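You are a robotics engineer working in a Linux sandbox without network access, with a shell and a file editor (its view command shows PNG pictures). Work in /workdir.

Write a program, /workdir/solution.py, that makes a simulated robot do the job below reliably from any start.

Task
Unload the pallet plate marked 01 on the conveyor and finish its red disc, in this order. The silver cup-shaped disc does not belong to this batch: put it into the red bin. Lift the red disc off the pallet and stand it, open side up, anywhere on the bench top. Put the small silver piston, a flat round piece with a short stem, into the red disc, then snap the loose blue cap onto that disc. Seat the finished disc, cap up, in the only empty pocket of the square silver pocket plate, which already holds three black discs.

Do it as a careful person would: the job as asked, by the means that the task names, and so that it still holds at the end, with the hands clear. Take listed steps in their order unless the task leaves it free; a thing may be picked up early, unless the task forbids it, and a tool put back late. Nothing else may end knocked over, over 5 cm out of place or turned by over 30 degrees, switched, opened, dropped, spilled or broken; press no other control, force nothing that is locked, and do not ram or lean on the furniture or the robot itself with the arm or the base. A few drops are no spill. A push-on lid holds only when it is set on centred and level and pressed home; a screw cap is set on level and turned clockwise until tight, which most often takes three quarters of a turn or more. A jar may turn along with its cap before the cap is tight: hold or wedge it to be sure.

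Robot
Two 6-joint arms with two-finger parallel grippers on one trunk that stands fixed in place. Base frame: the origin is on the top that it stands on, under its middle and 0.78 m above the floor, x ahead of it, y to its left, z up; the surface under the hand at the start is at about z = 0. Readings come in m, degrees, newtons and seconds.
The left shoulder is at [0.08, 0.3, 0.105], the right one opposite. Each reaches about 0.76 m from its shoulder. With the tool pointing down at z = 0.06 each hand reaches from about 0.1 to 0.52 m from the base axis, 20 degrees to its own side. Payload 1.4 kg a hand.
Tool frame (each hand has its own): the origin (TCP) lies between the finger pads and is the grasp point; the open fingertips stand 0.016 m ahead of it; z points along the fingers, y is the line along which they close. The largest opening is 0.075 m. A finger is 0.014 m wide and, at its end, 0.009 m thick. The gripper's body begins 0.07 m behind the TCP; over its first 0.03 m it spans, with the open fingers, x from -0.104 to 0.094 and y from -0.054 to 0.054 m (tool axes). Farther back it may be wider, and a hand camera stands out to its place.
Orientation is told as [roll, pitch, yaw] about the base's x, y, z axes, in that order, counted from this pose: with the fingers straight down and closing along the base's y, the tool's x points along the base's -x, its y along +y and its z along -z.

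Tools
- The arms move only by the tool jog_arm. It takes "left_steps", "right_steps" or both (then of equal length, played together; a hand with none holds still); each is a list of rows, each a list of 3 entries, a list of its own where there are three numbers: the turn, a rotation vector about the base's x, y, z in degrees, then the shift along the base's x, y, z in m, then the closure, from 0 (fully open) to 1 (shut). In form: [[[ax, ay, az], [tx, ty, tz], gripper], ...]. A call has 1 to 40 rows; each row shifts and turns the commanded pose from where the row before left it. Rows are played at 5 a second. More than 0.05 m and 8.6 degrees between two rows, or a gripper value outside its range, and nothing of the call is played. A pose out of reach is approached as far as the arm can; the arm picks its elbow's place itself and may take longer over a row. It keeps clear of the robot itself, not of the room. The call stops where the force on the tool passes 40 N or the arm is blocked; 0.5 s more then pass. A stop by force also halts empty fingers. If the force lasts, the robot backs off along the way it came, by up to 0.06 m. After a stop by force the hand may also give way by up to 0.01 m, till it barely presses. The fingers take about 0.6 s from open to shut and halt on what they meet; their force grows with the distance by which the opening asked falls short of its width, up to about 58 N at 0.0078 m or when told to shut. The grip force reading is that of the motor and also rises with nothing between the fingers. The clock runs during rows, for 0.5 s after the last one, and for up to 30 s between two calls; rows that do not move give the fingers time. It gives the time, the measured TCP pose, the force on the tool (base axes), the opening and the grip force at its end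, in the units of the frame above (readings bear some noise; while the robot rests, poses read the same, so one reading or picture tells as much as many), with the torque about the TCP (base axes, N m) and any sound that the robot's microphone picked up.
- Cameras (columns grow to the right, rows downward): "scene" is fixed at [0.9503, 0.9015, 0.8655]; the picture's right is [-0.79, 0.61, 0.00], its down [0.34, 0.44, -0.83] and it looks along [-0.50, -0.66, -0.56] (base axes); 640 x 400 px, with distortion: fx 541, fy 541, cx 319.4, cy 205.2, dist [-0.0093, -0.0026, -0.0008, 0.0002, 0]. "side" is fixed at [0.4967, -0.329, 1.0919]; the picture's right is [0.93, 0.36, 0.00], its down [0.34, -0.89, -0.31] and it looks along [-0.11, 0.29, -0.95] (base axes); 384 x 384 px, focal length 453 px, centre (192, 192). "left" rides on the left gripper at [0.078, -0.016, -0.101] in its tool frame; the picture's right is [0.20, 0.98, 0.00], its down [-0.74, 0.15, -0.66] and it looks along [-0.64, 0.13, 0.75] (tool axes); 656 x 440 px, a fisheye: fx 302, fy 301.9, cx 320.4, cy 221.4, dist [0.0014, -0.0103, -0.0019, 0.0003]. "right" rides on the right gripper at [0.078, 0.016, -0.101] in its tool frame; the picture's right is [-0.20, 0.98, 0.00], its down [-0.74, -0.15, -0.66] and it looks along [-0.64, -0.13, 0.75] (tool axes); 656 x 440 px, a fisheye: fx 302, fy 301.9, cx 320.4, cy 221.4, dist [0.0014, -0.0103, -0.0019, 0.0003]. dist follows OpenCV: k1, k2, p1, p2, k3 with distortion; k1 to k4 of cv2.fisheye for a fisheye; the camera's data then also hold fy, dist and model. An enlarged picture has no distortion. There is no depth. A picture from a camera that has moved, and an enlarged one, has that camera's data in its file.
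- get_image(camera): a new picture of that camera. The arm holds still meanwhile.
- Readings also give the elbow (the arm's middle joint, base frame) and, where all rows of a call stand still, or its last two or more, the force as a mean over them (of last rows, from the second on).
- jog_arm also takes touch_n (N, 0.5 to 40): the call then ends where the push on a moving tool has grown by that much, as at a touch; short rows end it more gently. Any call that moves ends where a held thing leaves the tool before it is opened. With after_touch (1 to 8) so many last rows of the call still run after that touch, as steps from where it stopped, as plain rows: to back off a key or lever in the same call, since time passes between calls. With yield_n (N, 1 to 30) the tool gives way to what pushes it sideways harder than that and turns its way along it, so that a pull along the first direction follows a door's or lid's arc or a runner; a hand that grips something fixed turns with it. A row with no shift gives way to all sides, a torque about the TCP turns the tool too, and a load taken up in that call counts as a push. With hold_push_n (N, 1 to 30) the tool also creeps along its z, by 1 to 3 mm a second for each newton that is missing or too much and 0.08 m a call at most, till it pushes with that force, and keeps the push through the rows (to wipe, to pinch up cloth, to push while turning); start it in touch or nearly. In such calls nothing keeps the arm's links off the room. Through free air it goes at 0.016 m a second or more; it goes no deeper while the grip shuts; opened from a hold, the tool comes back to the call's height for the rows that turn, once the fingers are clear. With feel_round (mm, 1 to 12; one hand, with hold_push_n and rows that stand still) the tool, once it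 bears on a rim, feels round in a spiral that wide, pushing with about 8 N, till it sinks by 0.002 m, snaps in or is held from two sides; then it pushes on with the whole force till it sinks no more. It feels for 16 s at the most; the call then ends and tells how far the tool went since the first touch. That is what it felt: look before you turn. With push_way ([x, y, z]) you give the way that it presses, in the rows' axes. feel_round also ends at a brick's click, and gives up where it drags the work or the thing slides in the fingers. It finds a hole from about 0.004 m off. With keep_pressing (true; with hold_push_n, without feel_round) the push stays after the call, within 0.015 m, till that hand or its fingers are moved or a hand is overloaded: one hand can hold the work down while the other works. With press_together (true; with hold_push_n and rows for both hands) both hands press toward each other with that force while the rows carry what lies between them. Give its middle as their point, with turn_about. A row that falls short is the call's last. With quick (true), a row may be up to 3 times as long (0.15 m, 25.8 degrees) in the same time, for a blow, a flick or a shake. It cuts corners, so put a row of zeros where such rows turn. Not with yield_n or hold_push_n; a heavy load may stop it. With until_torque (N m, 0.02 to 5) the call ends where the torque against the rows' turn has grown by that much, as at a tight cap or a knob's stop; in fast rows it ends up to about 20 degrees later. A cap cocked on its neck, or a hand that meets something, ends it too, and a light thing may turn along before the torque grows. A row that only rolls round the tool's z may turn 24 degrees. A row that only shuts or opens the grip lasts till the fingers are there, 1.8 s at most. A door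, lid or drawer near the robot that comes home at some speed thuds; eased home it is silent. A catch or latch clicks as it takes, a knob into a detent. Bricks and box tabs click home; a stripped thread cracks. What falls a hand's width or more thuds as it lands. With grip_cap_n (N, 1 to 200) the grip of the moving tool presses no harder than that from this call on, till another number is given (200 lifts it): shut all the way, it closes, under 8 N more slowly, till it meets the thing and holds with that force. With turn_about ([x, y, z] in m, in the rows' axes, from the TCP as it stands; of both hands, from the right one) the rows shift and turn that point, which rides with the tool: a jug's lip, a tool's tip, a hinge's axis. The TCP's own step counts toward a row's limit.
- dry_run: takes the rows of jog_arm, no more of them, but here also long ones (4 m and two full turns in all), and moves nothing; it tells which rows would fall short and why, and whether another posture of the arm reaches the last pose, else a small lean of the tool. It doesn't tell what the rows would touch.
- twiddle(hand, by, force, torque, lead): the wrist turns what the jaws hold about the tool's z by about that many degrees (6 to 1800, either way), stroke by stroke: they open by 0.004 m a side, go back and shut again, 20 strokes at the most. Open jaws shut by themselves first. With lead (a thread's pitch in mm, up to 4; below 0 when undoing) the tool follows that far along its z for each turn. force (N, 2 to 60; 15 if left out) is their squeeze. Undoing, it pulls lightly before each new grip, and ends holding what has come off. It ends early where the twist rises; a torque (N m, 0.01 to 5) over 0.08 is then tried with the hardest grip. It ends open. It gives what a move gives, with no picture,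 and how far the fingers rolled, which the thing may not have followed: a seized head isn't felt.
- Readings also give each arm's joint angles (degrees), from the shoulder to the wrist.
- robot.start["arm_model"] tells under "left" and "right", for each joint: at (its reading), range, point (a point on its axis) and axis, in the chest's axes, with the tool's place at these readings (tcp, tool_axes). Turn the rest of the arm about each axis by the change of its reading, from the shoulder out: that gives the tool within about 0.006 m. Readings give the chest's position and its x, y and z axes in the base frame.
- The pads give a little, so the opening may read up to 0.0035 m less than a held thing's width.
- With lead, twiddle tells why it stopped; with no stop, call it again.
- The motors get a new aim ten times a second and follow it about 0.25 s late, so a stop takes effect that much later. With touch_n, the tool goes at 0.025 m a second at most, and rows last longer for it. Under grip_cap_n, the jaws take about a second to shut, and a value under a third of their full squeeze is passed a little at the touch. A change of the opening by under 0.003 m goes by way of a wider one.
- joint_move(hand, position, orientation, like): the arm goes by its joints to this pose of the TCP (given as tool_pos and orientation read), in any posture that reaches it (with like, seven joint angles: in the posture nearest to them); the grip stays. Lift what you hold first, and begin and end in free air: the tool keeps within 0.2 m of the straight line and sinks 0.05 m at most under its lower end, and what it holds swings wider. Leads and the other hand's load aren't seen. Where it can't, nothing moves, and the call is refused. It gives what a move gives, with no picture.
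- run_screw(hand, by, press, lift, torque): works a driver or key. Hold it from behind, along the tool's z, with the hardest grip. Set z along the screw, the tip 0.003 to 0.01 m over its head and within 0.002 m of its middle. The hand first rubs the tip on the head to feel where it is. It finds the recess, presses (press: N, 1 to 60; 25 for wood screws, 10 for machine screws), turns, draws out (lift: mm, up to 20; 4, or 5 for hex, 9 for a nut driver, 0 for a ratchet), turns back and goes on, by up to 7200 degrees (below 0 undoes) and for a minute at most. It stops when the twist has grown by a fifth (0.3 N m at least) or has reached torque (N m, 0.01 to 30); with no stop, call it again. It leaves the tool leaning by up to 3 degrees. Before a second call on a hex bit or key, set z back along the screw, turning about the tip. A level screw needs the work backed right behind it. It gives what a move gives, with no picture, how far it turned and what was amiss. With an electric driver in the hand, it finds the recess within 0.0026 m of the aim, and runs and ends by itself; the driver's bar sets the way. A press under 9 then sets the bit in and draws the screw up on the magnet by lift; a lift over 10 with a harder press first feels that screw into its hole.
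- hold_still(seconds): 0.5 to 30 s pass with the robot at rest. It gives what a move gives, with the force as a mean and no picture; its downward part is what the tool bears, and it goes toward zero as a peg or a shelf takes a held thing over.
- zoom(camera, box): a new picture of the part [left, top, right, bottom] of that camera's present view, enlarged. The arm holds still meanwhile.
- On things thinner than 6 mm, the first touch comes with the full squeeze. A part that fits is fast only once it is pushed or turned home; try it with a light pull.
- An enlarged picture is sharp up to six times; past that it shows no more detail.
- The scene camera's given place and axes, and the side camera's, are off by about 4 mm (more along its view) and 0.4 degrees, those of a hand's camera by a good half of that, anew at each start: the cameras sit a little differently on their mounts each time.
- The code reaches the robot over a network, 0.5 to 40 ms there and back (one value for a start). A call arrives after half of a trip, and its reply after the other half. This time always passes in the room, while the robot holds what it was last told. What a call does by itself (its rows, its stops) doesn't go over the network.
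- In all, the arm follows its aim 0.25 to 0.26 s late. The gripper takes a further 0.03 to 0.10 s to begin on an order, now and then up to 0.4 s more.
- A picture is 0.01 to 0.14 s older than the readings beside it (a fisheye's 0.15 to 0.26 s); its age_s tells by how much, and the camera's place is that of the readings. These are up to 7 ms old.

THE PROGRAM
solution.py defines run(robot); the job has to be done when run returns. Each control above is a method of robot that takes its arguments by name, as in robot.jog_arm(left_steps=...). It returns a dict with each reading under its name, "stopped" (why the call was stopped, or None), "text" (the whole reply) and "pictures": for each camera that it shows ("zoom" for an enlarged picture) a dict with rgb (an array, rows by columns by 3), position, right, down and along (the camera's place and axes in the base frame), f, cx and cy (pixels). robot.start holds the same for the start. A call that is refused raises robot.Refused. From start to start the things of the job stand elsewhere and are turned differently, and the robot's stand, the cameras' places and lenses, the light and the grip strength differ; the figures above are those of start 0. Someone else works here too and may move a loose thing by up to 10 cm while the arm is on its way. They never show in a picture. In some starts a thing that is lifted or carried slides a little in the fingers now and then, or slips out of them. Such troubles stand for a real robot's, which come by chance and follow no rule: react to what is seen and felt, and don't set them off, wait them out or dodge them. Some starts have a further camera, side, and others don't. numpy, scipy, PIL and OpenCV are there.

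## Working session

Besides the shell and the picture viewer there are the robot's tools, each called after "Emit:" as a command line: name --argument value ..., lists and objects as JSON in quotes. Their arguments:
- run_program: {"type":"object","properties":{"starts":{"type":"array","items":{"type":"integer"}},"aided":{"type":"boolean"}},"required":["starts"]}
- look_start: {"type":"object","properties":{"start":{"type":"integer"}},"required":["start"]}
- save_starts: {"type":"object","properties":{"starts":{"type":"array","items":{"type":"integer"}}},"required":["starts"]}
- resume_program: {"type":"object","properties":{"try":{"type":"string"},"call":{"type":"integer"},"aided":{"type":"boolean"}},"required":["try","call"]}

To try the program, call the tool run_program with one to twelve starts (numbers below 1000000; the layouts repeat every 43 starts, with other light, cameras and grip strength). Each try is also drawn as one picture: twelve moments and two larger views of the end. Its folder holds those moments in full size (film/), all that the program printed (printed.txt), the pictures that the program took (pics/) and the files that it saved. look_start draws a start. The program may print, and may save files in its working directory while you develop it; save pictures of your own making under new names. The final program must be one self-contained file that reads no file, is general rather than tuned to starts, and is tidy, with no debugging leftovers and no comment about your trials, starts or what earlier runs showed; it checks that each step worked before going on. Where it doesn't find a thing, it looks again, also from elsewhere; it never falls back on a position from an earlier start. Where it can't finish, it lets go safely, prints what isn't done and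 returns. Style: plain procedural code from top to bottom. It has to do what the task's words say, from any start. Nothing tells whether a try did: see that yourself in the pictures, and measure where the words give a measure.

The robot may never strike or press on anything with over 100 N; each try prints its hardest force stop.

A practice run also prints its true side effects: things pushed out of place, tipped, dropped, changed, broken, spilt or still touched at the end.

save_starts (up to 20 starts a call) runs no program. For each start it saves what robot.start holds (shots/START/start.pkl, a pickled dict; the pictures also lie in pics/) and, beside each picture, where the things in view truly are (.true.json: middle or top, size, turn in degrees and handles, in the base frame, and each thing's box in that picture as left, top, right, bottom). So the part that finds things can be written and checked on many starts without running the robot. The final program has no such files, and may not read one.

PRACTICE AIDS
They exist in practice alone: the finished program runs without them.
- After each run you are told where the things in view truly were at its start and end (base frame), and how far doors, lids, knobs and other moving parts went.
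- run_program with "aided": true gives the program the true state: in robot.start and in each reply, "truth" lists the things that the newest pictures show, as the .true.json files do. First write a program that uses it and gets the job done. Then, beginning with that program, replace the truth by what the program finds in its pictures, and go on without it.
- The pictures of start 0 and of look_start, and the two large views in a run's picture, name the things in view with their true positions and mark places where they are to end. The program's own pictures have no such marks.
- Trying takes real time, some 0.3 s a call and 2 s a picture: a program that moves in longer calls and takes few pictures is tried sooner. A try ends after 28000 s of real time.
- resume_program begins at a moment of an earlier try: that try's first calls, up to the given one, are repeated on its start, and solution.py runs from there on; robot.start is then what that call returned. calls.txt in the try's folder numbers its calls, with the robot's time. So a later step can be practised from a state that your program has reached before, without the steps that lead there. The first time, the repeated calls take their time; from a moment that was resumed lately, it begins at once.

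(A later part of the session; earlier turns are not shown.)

```bash
cd /workdir && cat src/p3_spot.py src/p4_plan.py src/p5_find.py
```

```text
# ------------------------------------------- first sightings in a wide view

def ring(radius, count=24):
    return radius * np.array([heading(yaw) for yaw in np.arange(count) * 360 / count])


def on_level(view, wanted, height, reach=0.6):
    """Where every other one of the wanted pixels meets the level at this height."""
    looks = rays(view, 2 * np.argwhere((wanted & (view.usable > 0))[::2, ::2])[:, ::-1])
    drop = view.eye[2] - height
    looks = looks[looks[:, 2] < -abs(drop) / reach]
    return view.eye - looks * drop / looks[:, 2:]


def peaks(places, scores, least):
    """The best few places that lie apart, each after its score."""
    found, scores = [], scores.copy()
    while len(found) < 3 and len(scores) and scores.max() > least:
        found.append((scores.max(), places[scores.argmax()]))
        scores[apart(places, found[-1][1]) < 0.04] = -1
    return found


def coloured_places(view, wanted, shape, height):
    """Feet of the coloured patches whose size puts them near this height."""
    count, patches, stats, middles = cv2.connectedComponentsWithStats((wanted & (view.usable > 0)).astype(np.uint8))
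    found = []
    for (_, _, wide, tall, area), middle in zip(stats[1:], middles[1:]):
        look = rays(view, middle)
        if area < 120 or area < 0.45 * wide * tall or look[2] > -0.1:
            continue
        angle = np.arccos(look @ view.axes[:, 2])
        face = np.pi * shape.radius ** 2 * -look[2] + 1.6 * shape.radius * shape.height * np.hypot(*look[:2])
        distance = MM * view.focal[0] * np.sqrt(face / (area * np.sinc(angle / np.pi)))
        foot = view.eye + distance * look - MM * shape.height / 2 * UP
        if abs(foot[2] - height) < 0.02 + 0.08 * distance and distance < 0.65:
            found.append((1 - abs(foot[2] - height) / 0.05, foot))
        elif height == 0 and 0.7 < (view.eye[2] - foot[2]) / view.eye[2] < 1.45 and view.eye[2] < -0.55 * look[2]:
            found.append((0.0, (view.eye - look * (view.eye[2] - MM * shape.height / 2) / look[2]) * FLAT))
    return found


def grey_places(view, radius, height):
    """Feet of small round things without colour that stand mostly clear on the bench."""
    middles = on_level(view, (view.bare == 0) & (np.abs(view.colour[..., 1:]).max(2) < 0.25), MM * height)
    clear = look_up(view.bare, project(view, middles[:, None] + ring(MM * (1.2 * radius + 9)))).mean(1)
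    filled = 1 - look_up(view.bare, project(view, middles[:, None] + ring(MM * 0.6 * radius, 8))).mean(1)
    shades = look_up(view.colour, project(view, middles[:, None] + ring(MM * 0.7 * radius, 8)))
    likely = (clear > 0.35) & (filled > 0.7) & (np.median(shades[..., 0], 1) > -0.8) & (np.abs(shades[..., 1:]).max((1, 2)) < 0.35)
    rim = round_shape(radius, 0, 0, [(radius, 0, -180, 172, 0, ANY)]).edges[::2]
    scores = scan(view, view.slopes, rim, middles[likely], UP) + 0.3 * clear[likely]
    return peaks(middles[likely] * FLAT, scores, 0.5)


def pocket_places(view):
    """Floors of the round pockets that make a square with three dark discs."""
    dark = cv2.blur(((view.colour[..., 0] < -0.9) | (view.colour[..., 2] - view.colour[..., 1] > 0.7)).astype(np.float32), (11, 11))
    rims = on_level(view, (dark < 0.3) & (np.abs(view.colour[..., 1]) < 0.25)
                    & (ndimage.minimum_filter(view.bare, 45) == 0), PLATE_TOP)
    beside = look_up(dark, project(view, rims[:, None] + ring(POCKET_PITCH) + 0.012 * UP))
    opposite = look_up(dark, project(view, rims[:, None] + ring(POCKET_PITCH * 2 ** 0.5) + 0.012 * UP))
    square = np.minimum(opposite, np.minimum(np.roll(beside, 3, 1), np.roll(beside, -3, 1))).max(1)
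    likely = (square > 0.4) & (beside.mean(1) < 0.45)
    floors = rims[likely] * FLAT + POCKET_FLOOR * UP
    return peaks(floors, scan(view, view.slopes, SHAPES["pocket"].edges[::4], floors, UP) + 0.2 * square[likely], 0.5)


def bin_places(view):
    """Middles of the bin's floor that make its silhouette cover a brick-red patch."""
    brick = (view.colour[..., 1] > 0.3) & (np.abs(view.colour[..., 2] + 0.14) < 0.17) & (view.usable > 0)
    count, patches, stats, middles = cv2.connectedComponentsWithStats(
        cv2.morphologyEx(brick.astype(np.uint8), cv2.MORPH_CLOSE, np.ones((5, 5))))
    corners = np.array([[x, y, z] for x, z in BIN_PROFILE for y in (-BIN_HALF_WIDTH, 0, BIN_HALF_WIDTH)])
    usable, found = view.usable[::2, ::2] > 0, []
    for label in np.flatnonzero(stats[1:, cv2.CC_STAT_AREA] > 900) + 1:
        look, patch = rays(view, middles[label]), patches[::2, ::2] == label
        if look[2] > -0.3:
            continue

        def misfit(state):
            hull = project(view, state * FLAT + corners @ rotation(UP * state[2] * 10).T) / 2
            cover = np.zeros(patch.shape, np.uint8)
            cv2.fillConvexPoly(cover, cv2.convexHull(np.clip(8 * hull, -9999, 9999).astype(np.int32)), 1, shift=3)
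            cover = (cover > 0) & usable
            return -(cover & patch).sum() / (cover | patch).sum()

        start = (view.eye - look * (view.eye[2] - 0.025) / look[2]) * FLAT
        starts = [start + UP * yaw / 10 for yaw in np.arange(6) * np.pi / 3]
        best = min((minimize(misfit, state, method="Nelder-Mead", options=dict(
            initial_simplex=state + 0.025 * np.eye(4)[:, 1:], xatol=1e-3, fatol=5e-3)) for state in starts), key=lambda fit: fit.fun)
        if best.fun < -0.6:
            found.append((-best.fun, best.x * FLAT))
    return found


def silver_places(view, red):
    """Feet of grey cups that stand one seat's pitch from the red disc on its pallet."""
    feet = red + np.vstack([ring(SEAT_PITCH + more, 400) for more in (-0.002, 0, 0.002)])
    return peaks(feet, scan(view, view.slopes, SHAPES["silver disc on the pallet"].edges, feet, UP), 0.1)


def places(job, view, name):
    """Where a wide view seems to show the thing, as (score, foot), the likeliest first."""
    shape = SHAPES.get(name)
    if name == "bin":
        found = bin_places(view)
    elif name == "pocket":
        found = pocket_places(view)
    elif name == "piston":
        found = grey_places(view, 14.5, 3)
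    elif name == "silver disc":
        found = grey_places(view, 22, 12)
    elif name == "silver disc on the pallet":
        found = silver_places(view, job.places["red disc on the pallet"])
    elif name == "cap":
        found = coloured_places(view, view.colour[..., 2] - view.colour[..., 1] > 0.3, shape, 0)
    else:
        wanted = (view.colour[..., 1] > 0.5) & (view.colour[..., 2] > 0.03)
        if name in ("covered disc", "finished disc"):
            blue = cv2.dilate((view.colour[..., 2] - view.colour[..., 1] > 0.3).astype(np.uint8), np.ones((3, 3))) > 0
            wanted = ndimage.binary_propagation(wanted, mask=wanted | blue)
        found = coloured_places(view, wanted, shape, shape.level)
    return sorted(found, key=lambda entry: -entry[0])


# ---------------------------------------------------------------- planning

def hand_points(width):
    """Points on the outside of a hand that is open this wide, in its tool frame; those of the fingers come first."""
    half = width / MM / 2
    points = [(x, side * (half + y), z) for z, front, thick in FINGER_CUTS for side in (1, -1)
              for x, y in ((7, thick), (7, 0), ((front + 7) / 2, thick), (front, 4))]
    points += [(x, side * (max(wide, half + 31) if wide > 50 else wide), z) for x, z, wide in BODY_CUTS for side in (-1, 0, 1)]
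    return MM * np.array(points)


def room_map(job, cleared=()):
    """For each cell of the bench, its distance from what is not known to be bare; cleared lists (place, radius) to leave out."""
    bare = np.zeros(CELLS.shape[:2], bool)
    for view in job.views:
        pixels, slant = project(view, CELLS), apart(CELLS, view.eye) / view.eye[2]
        bare[(look_up(view.usable, pixels) > 0) & (slant < 1)] = False
        bare |= (look_up(view.bare, pixels) > 0) & (slant < 2.2)
    for place, radius in cleared:
        bare |= apart(CELLS, place) < radius
    return CELL * (ndimage.distance_transform_edt(bare) - ndimage.distance_transform_edt(~bare))


def room_at(room, points):
    return look_up(room, (points - CELLS[0, 0])[..., 1::-1] / CELL)


def headroom(job, points):
    """Least distance of these points from the conveyor, the pallet, the arms' columns and the mast."""
    least = apart(points, STILL).min() - 0.05
    for hand in HANDS:
        least = min(least, np.maximum(apart(points, arm_base(job, hand)) - 0.04, points[:, 2] - 0.15).min())
    if job.pallet:
        local = (points - job.pallet.origin) @ job.pallet.axes
        for low, high in CONVEYOR_BOXES:
            beyond = np.maximum(low - local, local - high)
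            least = min(least, (np.linalg.norm(beyond.clip(0), axis=1) + beyond.max(1).clip(None, 0)).min())
    return least


def tcp_over(foot, axes, tips):
    """The TCP that puts the grip point on the upright through foot, the lowest fingertip corner so high over it."""
    lowest = 0.016 * axes[2, 2] - 0.007 * abs(axes[2, 0])
    return foot - axes @ GRIP_POINT * FLAT + (tips - lowest) * UP


def facing(axes):
    """The level direction in which a hand faces."""
    return unit(np.cross(axes[:, 1], UP))


def tilt_of(axes):
    return np.degrees(np.arcsin(axes[:, 2] @ facing(axes)))


def hover_over(foot, axes):
    """Where a hand waits, and from where its camera sees the place well, before it goes in."""
    if foot[2] > HOVER:
        return tcp_over(foot, axes, 0.045) - 0.06 * facing(axes)
    back = 0.002 * max(0, tilt_of(axes) - 25)
    return tcp_over(foot, axes, 0) * FLAT - back * facing(axes) + HOVER * UP


def risk(job, room, foot, axes, grip):
    """How near a hand that holds a thing at foot, or its line of sight, comes to anything else: 0 when well clear, 1 at a touch."""
    def nearness(distance):
        return max(0, 1 - distance / 0.015) ** 2

    def clearance(points, clutter):
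        return np.maximum(room_at(room, points), points[:, 2] - clutter).min()

    outside = hand_points(grip.opening) @ axes.T
    pos, hover = tcp_over(foot, axes, grip.tips), hover_over(foot, axes)
    if foot[2] > HOVER:
        return nearness(headroom(job, hover + outside))
    points = pos + outside
    sight_line = np.linspace(foot, pos + 0.03 * UP + axes @ (job.mount["left"][0] * [1, 0, 1]), 12)[2:8]
    # Only the fingers' flat backs may pass close by the control box and its buttons.
    ahead = foot * FLAT + 0.04 * UP + [0.042 * heading(bearing(facing(axes)) + turn) for turn in range(-75, 76, 30)]
    return (nearness(clearance(points, LOW_CLUTTER)) + 0.1 * nearness(clearance(points, TALL_CLUTTER))
            + nearness(points[8 * len(FINGER_CUTS):, 2].min())
            + nearness(headroom(job, np.vstack([points, points + 0.02 * UP, points + 0.04 * UP, hover + outside, ahead])))
            + min(1, nearness(clearance(sight_line, LOW_CLUTTER / 2))) / 2 + min(2, nearness(headroom(job, sight_line))))


def reachable(job, hand, foot, axes, grip):
    return all(inverse(job, hand, pos, axes)[1] > 2 for pos in (tcp_over(foot, axes, grip.tips + 0.02), hover_over(foot, axes)))


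def stances(job, room, hand, foot, tilt, grip, seating=False):
    """The ways in which a hand can face a place, as (cost, axes); to seat a part there, it must also be able to tip it and draw it back."""
    straight, reach, options = bearing(foot - arm_base(job, hand)), apart(foot, arm_base(job, hand)), []
    for twist in range(-105, 106, 15):
        level, tipped = (tool_axes(straight + twist, tilt + more) for more in (0, grip.tipping * seating))
        poses = [(foot - back * facing(level), axes) for back in (0, grip.draw) for axes in (level, tipped)] if seating else [(foot, level)]
        if all(reachable(job, hand, place, axes, grip) for place, axes in poses):
            options.append((risk(job, room, foot, tipped, grip) + 0.003 * abs(twist) + max(0.2 * reach, 8 * (0.19 - reach)), tipped))
    return options


def cheapest(job, foot, options):
    """The best of these stances, as (cost, axes), given those that have failed at this place before."""
    failed = [axes for place, axes in job.bumps if apart(place, foot) < 0.02]
    return min(((cost + sum(2 * np.exp(-(np.linalg.norm(axes - other) / 0.4) ** 2) for other in failed), axes)
                for cost, axes in options), key=lambda option: option[0])


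def within_reach(job, hand, foot, axes, grip):
    """Ask the robot whether the hand gets to a place without meeting a joint's end or the robot itself."""
    make_way(job, hand)
    hover = hover_over(foot, axes), axes
    rows = route_rows(job, hand, *hover, 0.12) + swing_rows(job, hand, tcp_over(foot, axes, grip.tips), axes, 0.12, hover)
    steps = [[np.degrees(turn).tolist(), by.tolist(), 0.0] for turn, by in rows]
    return "fall short" not in job.robot.dry_run(**{hand + "_steps": steps})["text"]


def choose(job, hands, stops, grip, tilts=ALL_TILTS, favourite=None):
    """The hand, and its axes at each (foot, radius) of stops, that takes a thing at the first and tips it in at the next at the least risk."""
    room, feet = room_map(job, stops), [foot for foot, _ in stops]
    table = {(hand, tilt): [stances(job, room, hand, foot, tilt, grip, bool(i or job.held)) for i, foot in enumerate(feet)]
             for hand in hands for tilt in tilts}
    for _ in range(25):
        plans = []
        for (hand, tilt), options in table.items():
            if all(options):
                costs, axes = zip(*(cheapest(job, foot, some) for foot, some in zip(feet, options)))
                plans.append(SimpleNamespace(hand=hand, tilt=tilt, axes=axes, risk=costs[0], cost=sum(costs) + 0.006 * abs(tilt - 15)))
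        if not plans:
            return None
        plan = min(plans, key=lambda plan: plan.cost - 0.15 * (plan.hand == favourite))
        blocked = [(foot, axes) for foot, axes in zip(feet, plan.axes) if not within_reach(job, plan.hand, foot, axes, grip)]
        say('plan', plan.hand, plan.tilt, [round(bearing(facing(a)) - bearing(f - arm_base(job, plan.hand))) for a, (f, _) in zip(plan.axes, stops)], plan.cost, plan.risk, 'BLOCKED' if blocked else '')
        if not blocked:
            return plan
        job.bumps += blocked
    return None


def choose_turn(job, name):
    """How to take a tipped disc so that tilting the hand, from plan.tilt to plan.end, turns it toward upright.

    Where it lies too awkwardly for that, the two are equal, and it is only moved to a better place.
    """
    foot, axis = job.places[name], job.tipped[name]
    lying, room, plans = abs(axis[2]) < 0.5, room_map(job, [(foot, CLEARED[name])]), []
    for hand in HANDS:
        straight = bearing(foot - arm_base(job, hand))
        for yaw in (bearing(axis), bearing(-axis)) if lying else straight + np.arange(-90, 91, 30):
            for tilt in range(-25, 46, 10):
                axes, way = tool_axes(yaw, tilt), np.sign(axis @ heading(yaw) if lying else 10 - tilt)
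                end = np.clip(tilt + 90 * way, -25, 45)
                end = end if abs(end - tilt) >= (50 if lying else 70) else tilt
                if reachable(job, hand, foot, axes, DISC_GRIP):
                    cost = risk(job, room, foot, axes, DISC_GRIP) + 0.3 * (1 - heading(yaw) @ heading(straight)) + 2 * strain(job, hand, foot)
                    plans.append(SimpleNamespace(hand=hand, tilt=tilt, end=end, axes=[axes], risk=cost, cost=cost - 0.01 * abs(end - tilt)))
    return next((plan for plan in sorted(plans, key=lambda plan: plan.cost)[:6]
                 if within_reach(job, plan.hand, foot, plan.axes[0], DISC_GRIP)), None)


def strain(job, hand, place):
    """How far a place is outside the ring in which a hand works well with its fingers nearly upright."""
    distance = apart(place, arm_base(job, hand))
    return np.maximum(distance - 0.4, 0.24 - distance).clip(0)


def work_spot(job, hand, tilt, partners):
    """A free place on the bench from which one hand also gets to each of partners, and how this hand faces it."""
    room = room_map(job)
    spots = CELLS[(np.abs(CELLS[..., 0] - 0.3) < 0.14) & (np.abs(CELLS[..., 1]) < 0.45)][::7]
    costs = 15 * (0.08 - room_at(room, spots)).clip(0) + 0.7 * apart(spots, [0.28, 0, 0])
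    for name in partners:
        if name in job.places:
            costs += 4 * np.min([strain(job, who, spots) + strain(job, who, job.places[name]) for who in HANDS], 0)
    options = []
    for _ in range(16):
        spot, cost = spots[costs.argmin()], costs.min()
        costs[apart(spots, spot) < 0.03] = np.inf
        if room_at(room, spot) > 0.04:
            options += [(cost + more, spot, axes) for more, axes in stances(job, room, hand, spot, tilt, DISC_GRIP)]
    return next(((spot, axes) for _, spot, axes in sorted(options, key=lambda option: option[0])[:30]
                 if within_reach(job, hand, spot, axes, DISC_GRIP)), (None, None))


# ------------------------------------------------------------------ finding

def measure(job, hand, name, guess, reach=12, depth=0.06):
    """The foot of a thing that stands upright near guess, from an enlarged picture; None where it does not."""
    shape = SHAPES[name]
    view = close_view(job, hand, guess + MM * shape.height / 2 * UP, MM * (shape.radius + reach + 12))
    return view and measure_in(job, view, name, guess, reach, depth)


def measure_in(job, view, name, guess, reach=12, depth=0.06):
    shape = SHAPES[name]
    if job.held and job.held.hand == view.hand:
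        hide_held(job, view)
    form = "piston from above" if name == "piston" and lean(unit(view.eye - guess)) < 25 else name
    flat = form in ("pocket", "piston from above")
    sighting = locate(view, form, guess, reach=reach, depth=depth, give=1 if flat else 4)
    sight_line = sighting.foot - view.eye
    if 0.4 < sighting.fit < 0.9 and not flat:
        slope = np.clip((shape.level - sighting.foot[2]) / apart(sight_line, STILL), -0.12, 0.12)
        again = locate(view, name, sighting.foot, unit(UP + slope * unit(sight_line * FLAT)), reach=4, depth=0.03)
        sighting = max(sighting, again, key=lambda one: one.fit)
    show(view, name, sighting, guess)
    if not plausible(job, view, name, sighting):
        return None
    if name == "pocket":
        # Its soft rim tells its distance poorly, so its known height counts too: the more, the steeper the view.
        look = unit(sight_line)
        sighting.foot += look * look[2] * (shape.level - sighting.foot[2]) / (look[2] ** 2 + 0.25)
    else:
        calibrate(job, view, sighting, shape.level, 4.0 if name in ("piston", "covered disc") else 0.7 if sighting.fit > 0.9 else 2.0)
    job.places[name], job.close = sighting.foot, view
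    job.tipped.pop(name, None)
    say('     ->', sighting.foot, 'offset', job.offset[view.hand].round(1).tolist())
    return sighting.foot


def plausible(job, view, name, sighting):
    """Whether a fit is good, upright, at the right height, and not that of a thing with a like outline."""
    shape, sight_line = SHAPES[name], sighting.foot - view.eye
    height = view.eye[2] + sight_line @ sighting.axis - shape.level
    if sighting.fit < LEAST_FIT.get(name, 0.72) or lean(sighting.axis) > 9 or abs(height) > 0.009 + 0.035 * np.linalg.norm(sight_line):
        return False
    if name == "cap":
        return abs(height) < 0.015
    if name == "pocket":
        return shows_empty(view, sighting.foot)
    if name == "seated disc":
        low, high = (redness(view, sighting.foot, [20], [level], range(150, 211, 10)) for level in (1.5, 14))
        say('   seated', low, high, height * 1e3, lean(sighting.axis))
        return lean(sighting.axis) < 4.5 and (low < 0.6 * high or height < 0.003)
    if name == "red disc":
        return not shows_base(view, sighting.foot, sighting.axis, shape.height)
    if name == "silver disc on the pallet":
        return abs(apart(sighting.foot, job.places["red disc on the pallet"]) - SEAT_PITCH) < 0.01
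    return True


def measure_tipped(job, hand, name, guess):
    """The place under the middle of a disc that lies on its side or its open end; its axis goes into job.tipped."""
    shape = SHAPES["tipped " + name]
    view = close_view(job, hand, guess + 0.017 * UP, 0.048)
    if not view:
        return None
    fits = []
    for axis in [UP] + [heading(bearing(view.eye - guess) + turn) for turn in range(-75, 76, 30)]:
        fit = locate(view, "tipped " + name, guess + 0.017 * UP - MM * shape.height / 2 * axis, axis, reach=14, depth=0.09, give=15)
        fit.middle = fit.foot + MM * shape.height / 2 * fit.axis
        if abs(lean(fit.axis) - lean(axis)) < 8 and abs(fit.middle[2] - 0.017) < 0.016:
            fits.append(fit)
    best = max(fits, key=lambda fit: fit.fit, default=None)
    if not best or best.fit < 0.65:
        return None
    show(view, "tipped " + name, best, guess, name)
    reversed_end = shows_base(view, best.foot, best.axis, shape.height)
    say('   face', reversed_end, lean(best.axis))
    if lean(best.axis) < 45 and (not reversed_end or name == "silver disc"):
        return measure_in(job, view, name, best.foot, reach=4, depth=0.03)
    job.tipped[name] = -best.axis if reversed_end else best.axis
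    job.places[name] = best.middle * FLAT
    return job.places[name]


def confirm(job, view, name, near=None):
    """Measure what the wide view just taken seems to show, if so asked only near a place; tells whether it is the thing."""
    seen = places(job, view, name)
    if near is not None:
        seen = sorted(((score - 2 * apart(place, near), place) for score, place in seen if apart(place, near) < 0.16),
                      key=lambda entry: -entry[0])
    say('confirm', view.hand, name, near, [(round(float(s), 2), (1e3 * p).round().tolist()) for s, p in seen])
    if name == "bin":
        job.places.update((name, place) for _, place in seen[:1])
        return bool(seen)
    for place, reach in [(place, 8) for _, place in seen[:2]] + [(near, 24)] * (near is not None):
        if measure(job, view.hand, name, place, reach, depth=0.12) is not None:
            return True
        if "tipped " + name in SHAPES and not job.held and measure_tipped(job, view.hand, name, place) is not None:
            return True
    return False


def search(job, names, least=0):
    """Sweep both hand cameras over the bench, at least so many times, until they have shown all these things."""
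    for hand in HANDS:
        back_out(job, hand)
        set_opening(job, hand, 0)
    for name in names:
        job.places.pop(name, None)
    for count, (*bearings, tilt) in enumerate(SWEEPS, 1):
        play(job, {hand: route_rows(job, hand, *station(job, hand, yaw, tilt=tilt)) for hand, yaw in zip(HANDS, bearings)})
        for hand in HANDS:
            view = wide_view(job, hand)
            for name in names:
                if name not in job.places:
                    confirm(job, view, name)
        if count >= least and all(name in job.places for name in names):
            return True
    return False


def sight(job, hand, name, axes):
    """Hover over a thing's last place, take a fresh look round, and measure the thing; it is forgotten if it is not near."""
    guess = job.places.pop(name)
    if guess[2] > HOVER:
        arm = guess - arm_base(job, hand)
        travel(job, hand, *station(job, hand, bearing(arm), min(0.44, apart(arm, STILL) - 0.1), 0.29, 43))
    else:
        travel(job, hand, hover_over(guess, axes), axes)
    view = wide_view(job, hand)
    if name == "silver disc on the pallet":
        confirm(job, view, "red disc on the pallet", job.places["red disc on the pallet"])
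    found = confirm(job, view, name, guess)
    if not found:
        job.bumps.append((guess, axes))
    return found


def find(job, name, grip, hands=HANDS, onward=(), tilts=ALL_TILTS):
    """Find and measure a thing, upright, with the hand that suits it best; returns that hand's plan, or None."""
    radius, looked = CLEARED.get(name, 0.03), None
    for _ in range(12):
        if name not in job.places and not search(job, [name]):
            return None
        if name in job.tipped:
            if not turn_over(job, name):
                return None
            looked = None
            continue
        plan = choose(job, hands, [(job.places[name], radius + 0.015 * (looked is None)), *onward], grip, tilts, looked or job.busy)
        if not plan or plan.hand == looked:
            return plan
        looked = plan.hand if sight(job, plan.hand, name, plan.axes[0]) else None
    return None


def find_pallet(job):
    """Measure both discs on the pallet; they also tell where the pallet and the conveyor are in the way."""
    plan = find(job, "red disc on the pallet", DISC_GRIP)
    if not plan or not confirm(job, job.views[-1], "silver disc on the pallet"):
        return False
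    red, silver = job.places["red disc on the pallet"], job.places["silver disc on the pallet"]
    # The conveyor runs across in front of the robot; two seats this close tell its skew only to a few degrees.
    skew = bearing(red - silver) % 180 - 90
    job.pallet = SimpleNamespace(origin=(red + silver) / 2 * FLAT, axes=rotation(UP * np.radians(skew - np.clip(skew, -4, 4))))
    return True
```

```bash
cd /workdir && python dev/sum.py 039; ls runs/039_start82; grep -n "plan\|=====\|BUMP\|LOST\|#" runs/039_start82/out.txt | cut -c1-220 | head -120
```

```text
039_start117 10:DISCARD 42:STAND down 67:INSERT 70:risk1.3 75:risk3.4 76:risk1.2 80:risk2.5 down tip8 176:SNAP cap2.3F pressT 228:SEAT pk[-1.4,1.1,4.1] | 267 calls 611s
039_start44 12:DISCARD 37:risk1.0 44:STAND down 70:INSERT tip8 117:SNAP 120:risk1.3 down cap5.9F pressT 199:SEAT pk[-1.1,0.2,4.0] | 237 calls 574s
039_start59 10:DISCARD 42:STAND down 67:INSERT tip9 116:SNAP cap4.4F pressT 168:SEAT pk[-1.3,-0.1,5.5] | 204 calls 466s
039_start64 13:DISCARD 44:STAND down 70:INSERT tip8 130:SNAP cap5.8T 167:SEAT pk[3.6,3.1,4.2] 213:LOST-finished 213:SEAT pk[1.2,0.2,3.1] | 268 calls 652s
039_start79 11:DISCARD 36:risk0.8 45:STAND down 70:INSERT tip9 119:SNAP cap6.4F pressT 169:SEAT 175:risk1.3 pk[0.5,-1.6,1.0] 213:reach | 217 calls 556s
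039_start80 26:reach 31:DISCARD 56:risk0.9 63:STAND down 86:INSERT 96:BUMP-piston 98:INSERT tip8 159:SNAP cap5.3F pressT 207:SEAT pk[-0.6,0.8,2.8] | 244 calls 578s
039_start82 21:DISCARD 52:STAND down 76:INSERT blk blk blk blk blk blk blk blk blk blk blk blk blk blk blk blk blk blk blk blk blk blk blk blk blk blk blk blk blk blk 133:risk2.8 blk blk down tip8 212:SNAP cap5.4T 255:SEAT pk[5.1,-3.4,-0.5] | 291 calls 566s
039_start89 11:DISCARD 41:STAND down 65:INSERT 68:risk3.5 77:risk3.3 82:risk6.5 83:risk1.9 87:risk2.5 down tip8 169:SNAP cap5.7F pressT 213:SEAT 214:risk1.6 220:risk1.5 223:risk1.1 228:risk1.1 237:risk1.0 247:BUMP-pocket down 260:SEAT 262:risk4.9 266:risk1.5 269:risk1.0 274:risk1.0 283:risk1.0 289:BUMP-pocket down 302:SEAT 304:risk6.6 308:risk1.5 311:risk1.0 316:risk1.0 326:risk1.0 333:BUMP-pocket down 346:SEAT 347:risk7.6 352:risk7.1 356:risk1.5 358:risk1.1 363:risk1.1 372:risk1.1 pk[-15.5,-0.2,24.0] | 389 calls 991s
calls.txt
film
film.png
log.pkl
out.txt
pics
printed.txt
solution.py
28:21 ===== discard_silver_disc
29:23 plan left 40 [0] 0.26 0.11 
33:27 plan left 40 [0] 0.261 0.111 
37:30 plan right 50 [0] 0.33 0.12 
44:35 plan right 45 [0] 0.293 0.113 
48:42 plan right 25 [60] 0.382 0.322 
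50:45 plan right 25 [0] 0.755 0.695 
52:52 ===== stand_red_disc
53:54 plan left 40 [0] 0.258 0.108 
57:58 plan left 40 [0] 0.261 0.111 
64:72       # stopped in row 17 (left hand): the force on the tool changed by as much as was asked; the commanded pose now lies on the row's line, as far along as the tool got
68:76 ===== insert_piston
69:78       # right hand would fall short: row 12 (row 12: the arm would meet the robot's body; short by 0.039 m and 0.0 degrees; no clear posture reaches the last pose from here)
70:79 plan right 35 [15, -15] 0.424 0.163 BLOCKED
71:80       # right hand would fall short: row 13 (row 13: the arm would meet the robot's body; short by 0.014 m and 0.0 degrees; no clear posture reaches the last pose from here)
72:81 plan right 35 [60, -15] 0.548 0.287 BLOCKED
73:82       # left hand would fall short: row 9, 10, 11 (row 9: the arm would meet the robot's body; short by 0.01 m and 0.0 degrees; no clear posture reaches the last pose from here)
74:83 plan left 5 [60, 0] 0.971 0.848 BLOCKED
75:84       # right hand would fall short: row 12 (row 12: the arm would meet the robot's body; short by 0.039 m and 0.0 degrees; no clear posture reaches the last pose from here)
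76:85 plan right 35 [-15, -15] 0.835 0.574 BLOCKED
77:86       # left hand would fall short: row 9, 10, 11 (row 9: the arm would meet the robot's body; short by 0.013 m and 0.0 degrees; no clear posture reaches the last pose from here)
78:87 plan left 10 [-60, 0] 1.034 0.941 BLOCKED
79:88       # right hand would fall short: row 12 (row 12: the arm would meet the robot's body; short by 0.039 m and 0.0 degrees; no clear posture reaches the last pose from here)
80:89 plan right 30 [30, 0] 1.273 1.052 BLOCKED
81:90       # left hand would fall short: row 9, 10 (row 9: the arm would meet the robot's body; short by 0.003 m and 0.0 degrees; no clear posture reaches the last pose from here; it does with the tool turned by [6.0, 2
82:91 plan left 15 [45, 0] 1.592 1.529 BLOCKED
83:92       # right hand would fall short: row 10, 11, 12 (row 10: the arm would meet the other arm; short by 0.009 m and 0.0 degrees; no clear posture reaches the last pose from here)
84:93 plan right 20 [-30, 0] 1.453 1.35 BLOCKED
85:94       # left hand would fall short: row 10, 11, 12 (row 10: the arm would meet the robot's body; short by 0.016 m and 0.0 degrees; no clear posture reaches the last pose from here)
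86:95 plan left 15 [-75, 0] 1.899 1.837 BLOCKED
87:96       # left hand would fall short: row 10, 11, 12 (row 10: the arm would meet the robot's body; short by 0.011 m and 0.0 degrees; no clear posture reaches the last pose from here)
88:97 plan left 5 [75, 0] 1.982 1.859 BLOCKED
89:98       # left hand would fall short: row 8, 9, 10 (row 8: the arm would meet the robot's body; short by 0.004 m and 0.0 degrees; no clear posture reaches the last pose from here)
90:99 plan left 20 [-45, 0] 2.293 2.2 BLOCKED
91:100       # right hand would fall short: row 13 (row 13: the arm would meet the robot's body; short by 0.036 m and 0.0 degrees; no clear posture reaches the last pose from here)
92:101 plan right 30 [45, 0] 2.198 1.978 BLOCKED
93:102       # right hand would fall short: row 10, 11, 12, 13 (row 10: the arm would meet the robot's body; short by 0.1 m and 0.0 degrees; no clear posture reaches the last pose from here)
94:103 plan right 30 [-60, 0] 2.33 2.11 BLOCKED
95:104       # right hand would fall short: row 12 (row 12: the arm would meet the robot's body; short by 0.04 m and 0.0 degrees; no clear posture reaches the last pose from here)
96:105 plan right 35 [0, -15] 2.341 2.081 BLOCKED
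97:106       # right hand would fall short: row 9, 10, 11, 12 (row 9: the arm would meet the robot's body; short by 0.029 m and 0.0 degrees; no clear posture reaches the last pose from here)
98:107 plan right 35 [-30, -15] 2.904 2.643 BLOCKED
99:108       # left hand would fall short: row 8, 9, 10 (row 8: the arm would meet the robot's body; short by 0.004 m and 0.0 degrees; no clear posture reaches the last pose from here)
100:109 plan left 5 [-45, 0] 3.239 3.116 BLOCKED
101:110       # right hand would fall short: row 13 (row 13: the arm would meet the robot's body; short by 0.018 m and 0.0 degrees; no clear posture reaches the last pose from here)
102:111 plan right 30 [60, 0] 3.307 3.087 BLOCKED
103:112       # left hand would fall short: row 9, 10, 11 (row 9: the arm would meet the robot's body; short by 0.004 m and 0.0 degrees; no clear posture reaches the last pose from here; it does with the tool turned by [
104:113 plan left 5 [45, 0] 3.514 3.391 BLOCKED
105:114       # left hand would fall short: row 10, 11, 12 (row 10: the arm would meet the robot's body; short by 0.013 m and 0.0 degrees; no clear posture reaches the last pose from here)
106:115 plan left 5 [-75, 0] 3.661 3.539 BLOCKED
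107:116       # right hand would fall short: row 10, 11, 12, 13 (row 10: the arm would meet the robot's body; short by 0.069 m and 0.0 degrees; no clear posture reaches the last pose from here)
108:117 plan right 25 [-45, 0] 3.828 3.688 BLOCKED
109:118       # right hand would fall short: row 9, 10, 11 (row 9: the arm would meet the other arm; short by 0.007 m and 0.0 degrees; no clear posture reaches the last pose from here)
110:119 plan right 20 [-15, 0] 3.892 3.79 BLOCKED
111:120       # left hand would fall short: row 9, 10, 11 (row 9: the arm would meet the robot's body; short by 0.013 m and 0.0 degrees; no clear posture reaches the last pose from here)
112:121 plan left 25 [-60, 0] 4.087 3.964 BLOCKED
113:122       # left hand would fall short: row 9, 10, 11 (row 9: the arm would meet the robot's body; short by 0.01 m and 0.0 degrees; no clear posture reaches the last pose from here)
114:123 plan left 25 [60, 0] 4.178 4.056 BLOCKED
115:124       # right hand would fall short: row 12 (row 12: the arm would meet the robot's body; short by 0.037 m and 0.0 degrees; no clear posture reaches the last pose from here)
116:125 plan right 35 [30, -15] 4.11 3.85 BLOCKED
117:126       # left hand would fall short: row 10 (row 10: the arm would meet the robot's body; short by 0.061 m and 0.0 degrees; no clear posture reaches the last pose from here; it does with the tool turned by [27.0, 
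118:127 plan left 25 [30, 0] 4.505 4.382 BLOCKED
119:128       # left hand would fall short: row 10 (row 10: the arm would meet the robot's body; short by 0.043 m and 0.0 degrees; no clear posture reaches the last pose from here)
120:128 plan left -10 [0] 1.648 1.498 BLOCKED
121:129       # right hand would fall short: row 13 (row 13: the arm would meet the robot's body; short by 0.01 m and 0.0 degrees; no clear posture reaches the last pose from here; it does with the tool turned by [-5.0, 
122:129 plan right 55 [45] 1.989 1.749 BLOCKED
123:130       # right hand would fall short: row 12 (row 12: the arm would meet the robot's body; short by 0.042 m and 0.0 degrees; no clear posture reaches the last pose from here)
124:130 plan right 55 [0] 2.01 1.77 BLOCKED
125:131       # left hand would fall short: row 10, 11, 12 (row 10: the arm would meet the robot's body; short by 0.004 m and 0.0 degrees; no clear posture reaches the last pose from here)
126:131 plan left -10 [75] 2.312 2.162 BLOCKED
127:132       # left hand would fall short: row 9, 10, 11 (row 9: the arm would meet the robot's body; short by 0.005 m and 0.0 degrees; no clear posture reaches the last pose from here)
128:132 plan left -10 [-60] 2.588 2.438 BLOCKED
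129:133 plan left -10 [45] 2.809 2.659 
133:138       # right hand would fall short: row 11 (row 11: the arm would meet the robot's body; short by 0.016 m and 0.0 degrees; no clear posture reaches the last pose from here; it does with the tool turned by [2.0, 
134:138 plan right 30 [0] 0.287 0.197 BLOCKED
135:139       # right hand would fall short: row 12 (row 12: the arm would meet the robot's body; short by 0.009 m and 0.0 degrees; no clear posture reaches the last pose from here; it does with the tool turned by [-8.0,
136:139 plan right 30 [45] 0.374 0.284 BLOCKED
137:140 plan left 5 [45] 0.716 0.656 
142:148       # stopped in row 18 (left hand): the force on the tool changed by as much as was asked; the commanded pose now lies on the row's line, as far along as the tool got
148:161       # stopped in row 14 (left hand): the force on the tool changed by as much as was asked; the commanded pose now lies on the row's line, as far along as the tool got
152:167 plan left 15 [0, 0] 0.114 0.052 
156:172 plan left 15 [0, 0] 0.115 0.052 
159:177       # stopped in row 18 (left hand): the force on the tool changed by as much as was asked; the commanded pose now lies on the row's line, as far along as the tool got
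162:183 plan left 15 [0] 0.063 0.063 
174:208 plan left 15 [0] 0.06 0.06 
178:212 plan left 15 [0] 0.061 0.061 
181:212 ===== snap_cap
182:214 plan left 15 [0, 0] 0.148 0.087 
186:219 plan left 15 [0, 0] 0.143 0.082 
189:224       # stopped in row 16 (left hand): the force on the tool changed by as much as was asked; the commanded pose now lies on the row's line, as far along as the tool got
192:232 plan left 15 [0] 0.061 0.061 
214:250       # stopped in row 9 (left hand): the force on the tool changed by as much as was asked; the commanded pose now lies on the row's line, as far along as the tool got
215:251       # heard: snap
221:255 ===== seat_disc
222:256 plan left 15 [0] 0.063 0.063 
227:260 plan left 15 [0] 0.143 0.143 
228:262 plan left 15 [0, 0] 0.126 0.061 
232:267 plan left 15 [0, 0] 0.129 0.064 
236:276 plan left 15 [0] 0.065 0.065 
```

```bash
cd /workdir && sed -n '/===== seat_disc/,$p' runs/039_start89/out.txt | cut -c1-200 | grep -v "^[0-9]* *->\|empty\|confirm" | head -50; sed -n '/===== seat_disc/,$p' runs/039_start89/out.txt | cut -c1-200 | tail -30; cat dev/sub.py
```

```text
213 ===== seat_disc
214 plan right 55 [-45] 1.554 1.314 
217    fit r pocket 0.442 [505.4, -17.6, 17.7] ax [3.7, 0.4] d [-19.4, 1.7, 9.7] err [-39, 9, 10] None
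218    fit r pocket 0.347 [561.3, -77.7, -3.5] ax [0.8, -1.9] d [24.8, -9.7, -11.5] err [17, -51, -11] None
219    fit r pocket 1.0 [534.2, -32.9, 8.9] ax [0.3, -0.3] d [4.2, -10.1, 5.8] err [-10, -6, 1] None
220 plan right 55 [-30] 1.463 1.223 
223 plan left 45 [0, 30] 1.079 0.071 
226    fit l finished disc 1.0 [289.1, 17.4, 0.5] ax [0.6, -0.2] d [5.2, -4.2, -4.4] err [9, -1, 1] 0
228 plan left 45 [0, 30] 1.081 0.073 
231    fit l finished disc 0.978 [288.9, 17.6, -0.1] ax [0.3, -0.1] d [-0.3, -0.1, -0.4] err [9, 0, 0] 0
234 gripped finished disc 0.038 [16.0, -0.0, 25.9]
237 plan left 45 [30] 1.008 0.828 
240    fit l pocket 1.0 [552.1, -23.4, 9.8] ax [0.2, -0.3] d [17.2, 9.8, 1.3] err [8, 4, 2] None
242    fit l held finished disc 0.842 [550.4, -25.2, 45.5] ax [-12.5, 1.1] d [-2.4, -0.1, 0.4] err [11, 4, 5] 12
242    fit l pocket 0.947 [553.6, -21.9, 8.9] ax [0.4, -0.3] d [-0.0, 1.4, 0.0] err [10, 5, 1] None
242 line up [-5.4, -3.2, 36.9] lean 12.479
245    fit l held finished disc 0.802 [556.3, -24.9, 46.7] ax [-12.9, 1.6] d [1.1, 0.1, 0.1] err [13, 5, 6] 12
245    fit l pocket 0.926 [553.9, -20.7, 8.7] ax [0.5, -0.4] d [-0.5, 1.2, 0.1] err [10, 6, 1] None
245 line up [0.6, -4.3, 38.2] lean 13.067
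247       # stopped in row 2 (left hand): the force on the tool changed by as much as was asked; the commanded pose now lies on the row's line, as far along as the tool got
247 BUMP pocket
249 spot [188.0, 0.0, 0.0]
252 spot [276.0, -4.0, 0.0]
254    fit l held finished disc 1.0 [251.6, 29.9, 75.2] ax [-0.5, 0.6] d [0.1, 0.1, -0.1] err [10, -1, 0] 0
256       # stopped in row 18 (left hand): the force on the tool changed by as much as was asked; the commanded pose now lies on the row's line, as far along as the tool got
256 set down [278.7, -9.1, 1.3]
259    fit l finished disc 0.906 [279.5, -8.9, 1.2] ax [0.0, 0.0] d [3.5, -4.9, 1.2] err [9, -1, 1] 0
260 ===== seat_disc
262 plan right 55 [-30] 4.887 4.647 
265    fit r pocket 0.968 [533.7, -33.9, 8.9] ax [0.2, -0.2] d [1.6, -0.6, 0.9] err [-10, -7, 1] None
266 plan right 55 [-30] 1.465 1.225 
269 plan left 45 [0, 30] 1.046 0.076 
272    fit l finished disc 0.993 [280.8, -7.5, -0.6] ax [0.3, -0.3] d [3.2, -3.2, -3.1] err [10, 1, -1] 0
274 plan left 45 [0, 30] 1.046 0.076 
277    fit l finished disc 0.899 [280.9, -8.1, 0.2] ax [0.0, 0.0] d [-0.5, -0.1, 0.2] err [10, 0, 0] 0
280 gripped finished disc 0.039 [16.2, -0.0, 25.5]
283 plan left 45 [30] 0.97 0.79 
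286    fit l pocket 1.0 [552.3, -22.9, 9.1] ax [0.2, -0.3] d [17.9, 11.1, 0.6] err [8, 4, 1] None
288    fit l held finished disc 0.856 [550.9, -23.7, 43.6] ax [-12.3, 0.8] d [-1.2, 0.1, 0.1] err [13, 4, 6] 11
288    fit l pocket 0.937 [553.5, -22.1, 8.6] ax [0.4, -0.4] d [0.2, 0.8, 0.1] err [9, 5, 1] None
288 line up [-4.5, -1.5, 35.3] lean 12.369
289       # stopped in row 2 (left hand): the force on the tool changed by as much as was asked; the commanded pose now lies on the row's line, as far along as the tool got
289 BUMP pocket
291 spot [276.0, -4.0, 0.0]
294 spot [276.0, -4.0, 0.0]
296    fit l held finished disc 1.0 [252.5, 29.3, 76.0] ax [-0.6, 1.1] d [0.2, -0.0, -0.1] err [10, 0, 0] 0
298       # stopped in row 20 (left hand): the force on the tool changed by as much as was asked; the commanded pose now lies on the row's line, as far along as the tool got
298 set down [280.7, -10.4, 0.9]
301    fit l finished disc 0.899 [281.8, -10.8, 0.1] ax [0.0, -0.0] d [5.8, -6.8, 0.1] err [9, -1, 0] 0
302 ===== seat_disc
355      -> [534.0, -34.4, 8.1] offset [0.0, -0.0, 0.0, 1.5, 1.1, 1.5, -1.9]
356 plan right 55 [-30] 1.507 1.267 
358 plan right 45 [0, -30] 1.15 0.073 
360 confirm right finished disc [280.4, -8.3, 0.2] [(0.85, [258.0, -18.0, 5.0])]
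361    fit r finished disc 0.986 [262.1, -11.5, -0.7] ax [0.3, 0.4] d [4.5, 6.1, -5.7] err [-9, -3, -1] 0
361      -> [262.7, -10.7, -0.0] offset [0.0, -0.1, 0.0, 1.5, 0.9, 1.5, -1.9]
363 plan right 45 [0, -30] 1.148 0.071 
366    fit r finished disc 1.0 [261.1, -11.6, 0.4] ax [-0.0, -0.1] d [-1.7, -1.0, 0.5] err [-10, -3, 0] 0
366      -> [260.9, -11.9, 0.1] offset [0.0, -0.0, 0.0, 1.5, 1.0, 1.5, -2.0]
369 gripped finished disc 0.039 [16.0, -0.0, 25.0]
372 plan right 45 [-30] 1.077 0.897 
374 confirm right pocket [534.0, -34.4, 8.1] [(0.57, [534.0, -32.0, 8.0])]
375    fit r pocket 1.0 [535.2, -32.7, 9.1] ax [-0.2, -0.1] d [0.9, -0.8, 1.1] err [-9, -6, 1] None
375    empty [-0.17, 0.0, 0.01]
375      -> [536.1, -32.8, 8.5] offset [0.0, -0.0, 0.0, 1.5, 1.0, 1.5, -2.0]
377    fit r held finished disc 0.814 [532.4, -32.9, 45.8] ax [-12.5, 0.5] d [-1.8, 0.7, 0.2] err [-9, -7, 6] 12
377    fit r pocket 0.916 [534.5, -33.9, 8.1] ax [0.2, -0.1] d [-1.6, -1.1, -0.4] err [-10, -7, 0] None
377    empty [-0.19, -0.0, 0.0]
377      -> [534.6, -33.9, 8.1] offset [0.0, -0.0, 0.0, 1.5, 1.0, 1.5, -2.0]
377 line up [-2.2, 1.0, 37.4] lean 12.512
378       # stopped in row 2 (right hand): the force on the tool changed by as much as was asked; the commanded pose now lies on the row's line, as far along as the tool got
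379       # stopped in row 3 (right hand): the force on the tool changed by as much as was asked; the commanded pose now lies on the row's line, as far along as the tool got
380       # stopped in row 7 (right hand): the force on the tool changed by as much as was asked; the commanded pose now lies on the row's line, as far along as the tool got
381       # stopped in row 8 (right hand): the force on the tool changed by as much as was asked; the commanded pose now lies on the row's line, as far along as the tool got
384 in pocket [-15.5, -0.2, 24.0]
387    fit r seated disc 0.933 [536.3, -30.7, 9.7] ax [-0.7, -0.3] d [1.7, 3.1, 1.6] err [-10, -4, 2] 0
387    seated -0.032 0.779 -0.18 0.796
387      -> [535.3, -30.7, 8.1] offset [0.0, 0.1, 0.0, 1.4, 1.2, 1.2, -2.2]
388    TRUE [('disc', [0.561, -0.352, 0.016], 0), ('disc', [0.546, -0.027, 0.021], 0), ('piston', [0.545, -0.027, 0.021], 0), ('cap', [0.546, -0.027, 0.033], 0), ('cap', [0.61, -0.027, 0.031], 0)]
389 real 991.258 cpu 104.82
def sub(f,a,b):
    f='/workdir/src/'+[n for n in __import__('os').listdir('/workdir/src') if n.startswith(f)][0]
    s=open(f).read(); assert s.count(a)==1,(f,a,s.count(a)); open(f,'w').write(s.replace(a,b))
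def func(f,name,new):
    import re
    f='/workdir/src/'+[n for n in __import__('os').listdir('/workdir/src') if n.startswith(f)][0]
    s=open(f).read(); m=re.search(r'^def '+name+r'\(.*?(?=\n\n\n|\Z)',s,re.S|re.M); assert m,name
    open(f,'w').write((s[:m.start()]+new.strip('\n')+s[m.end():]).replace('\n\n\n\n\n\n','\n\n\n').rstrip('\n')+'\n')
```

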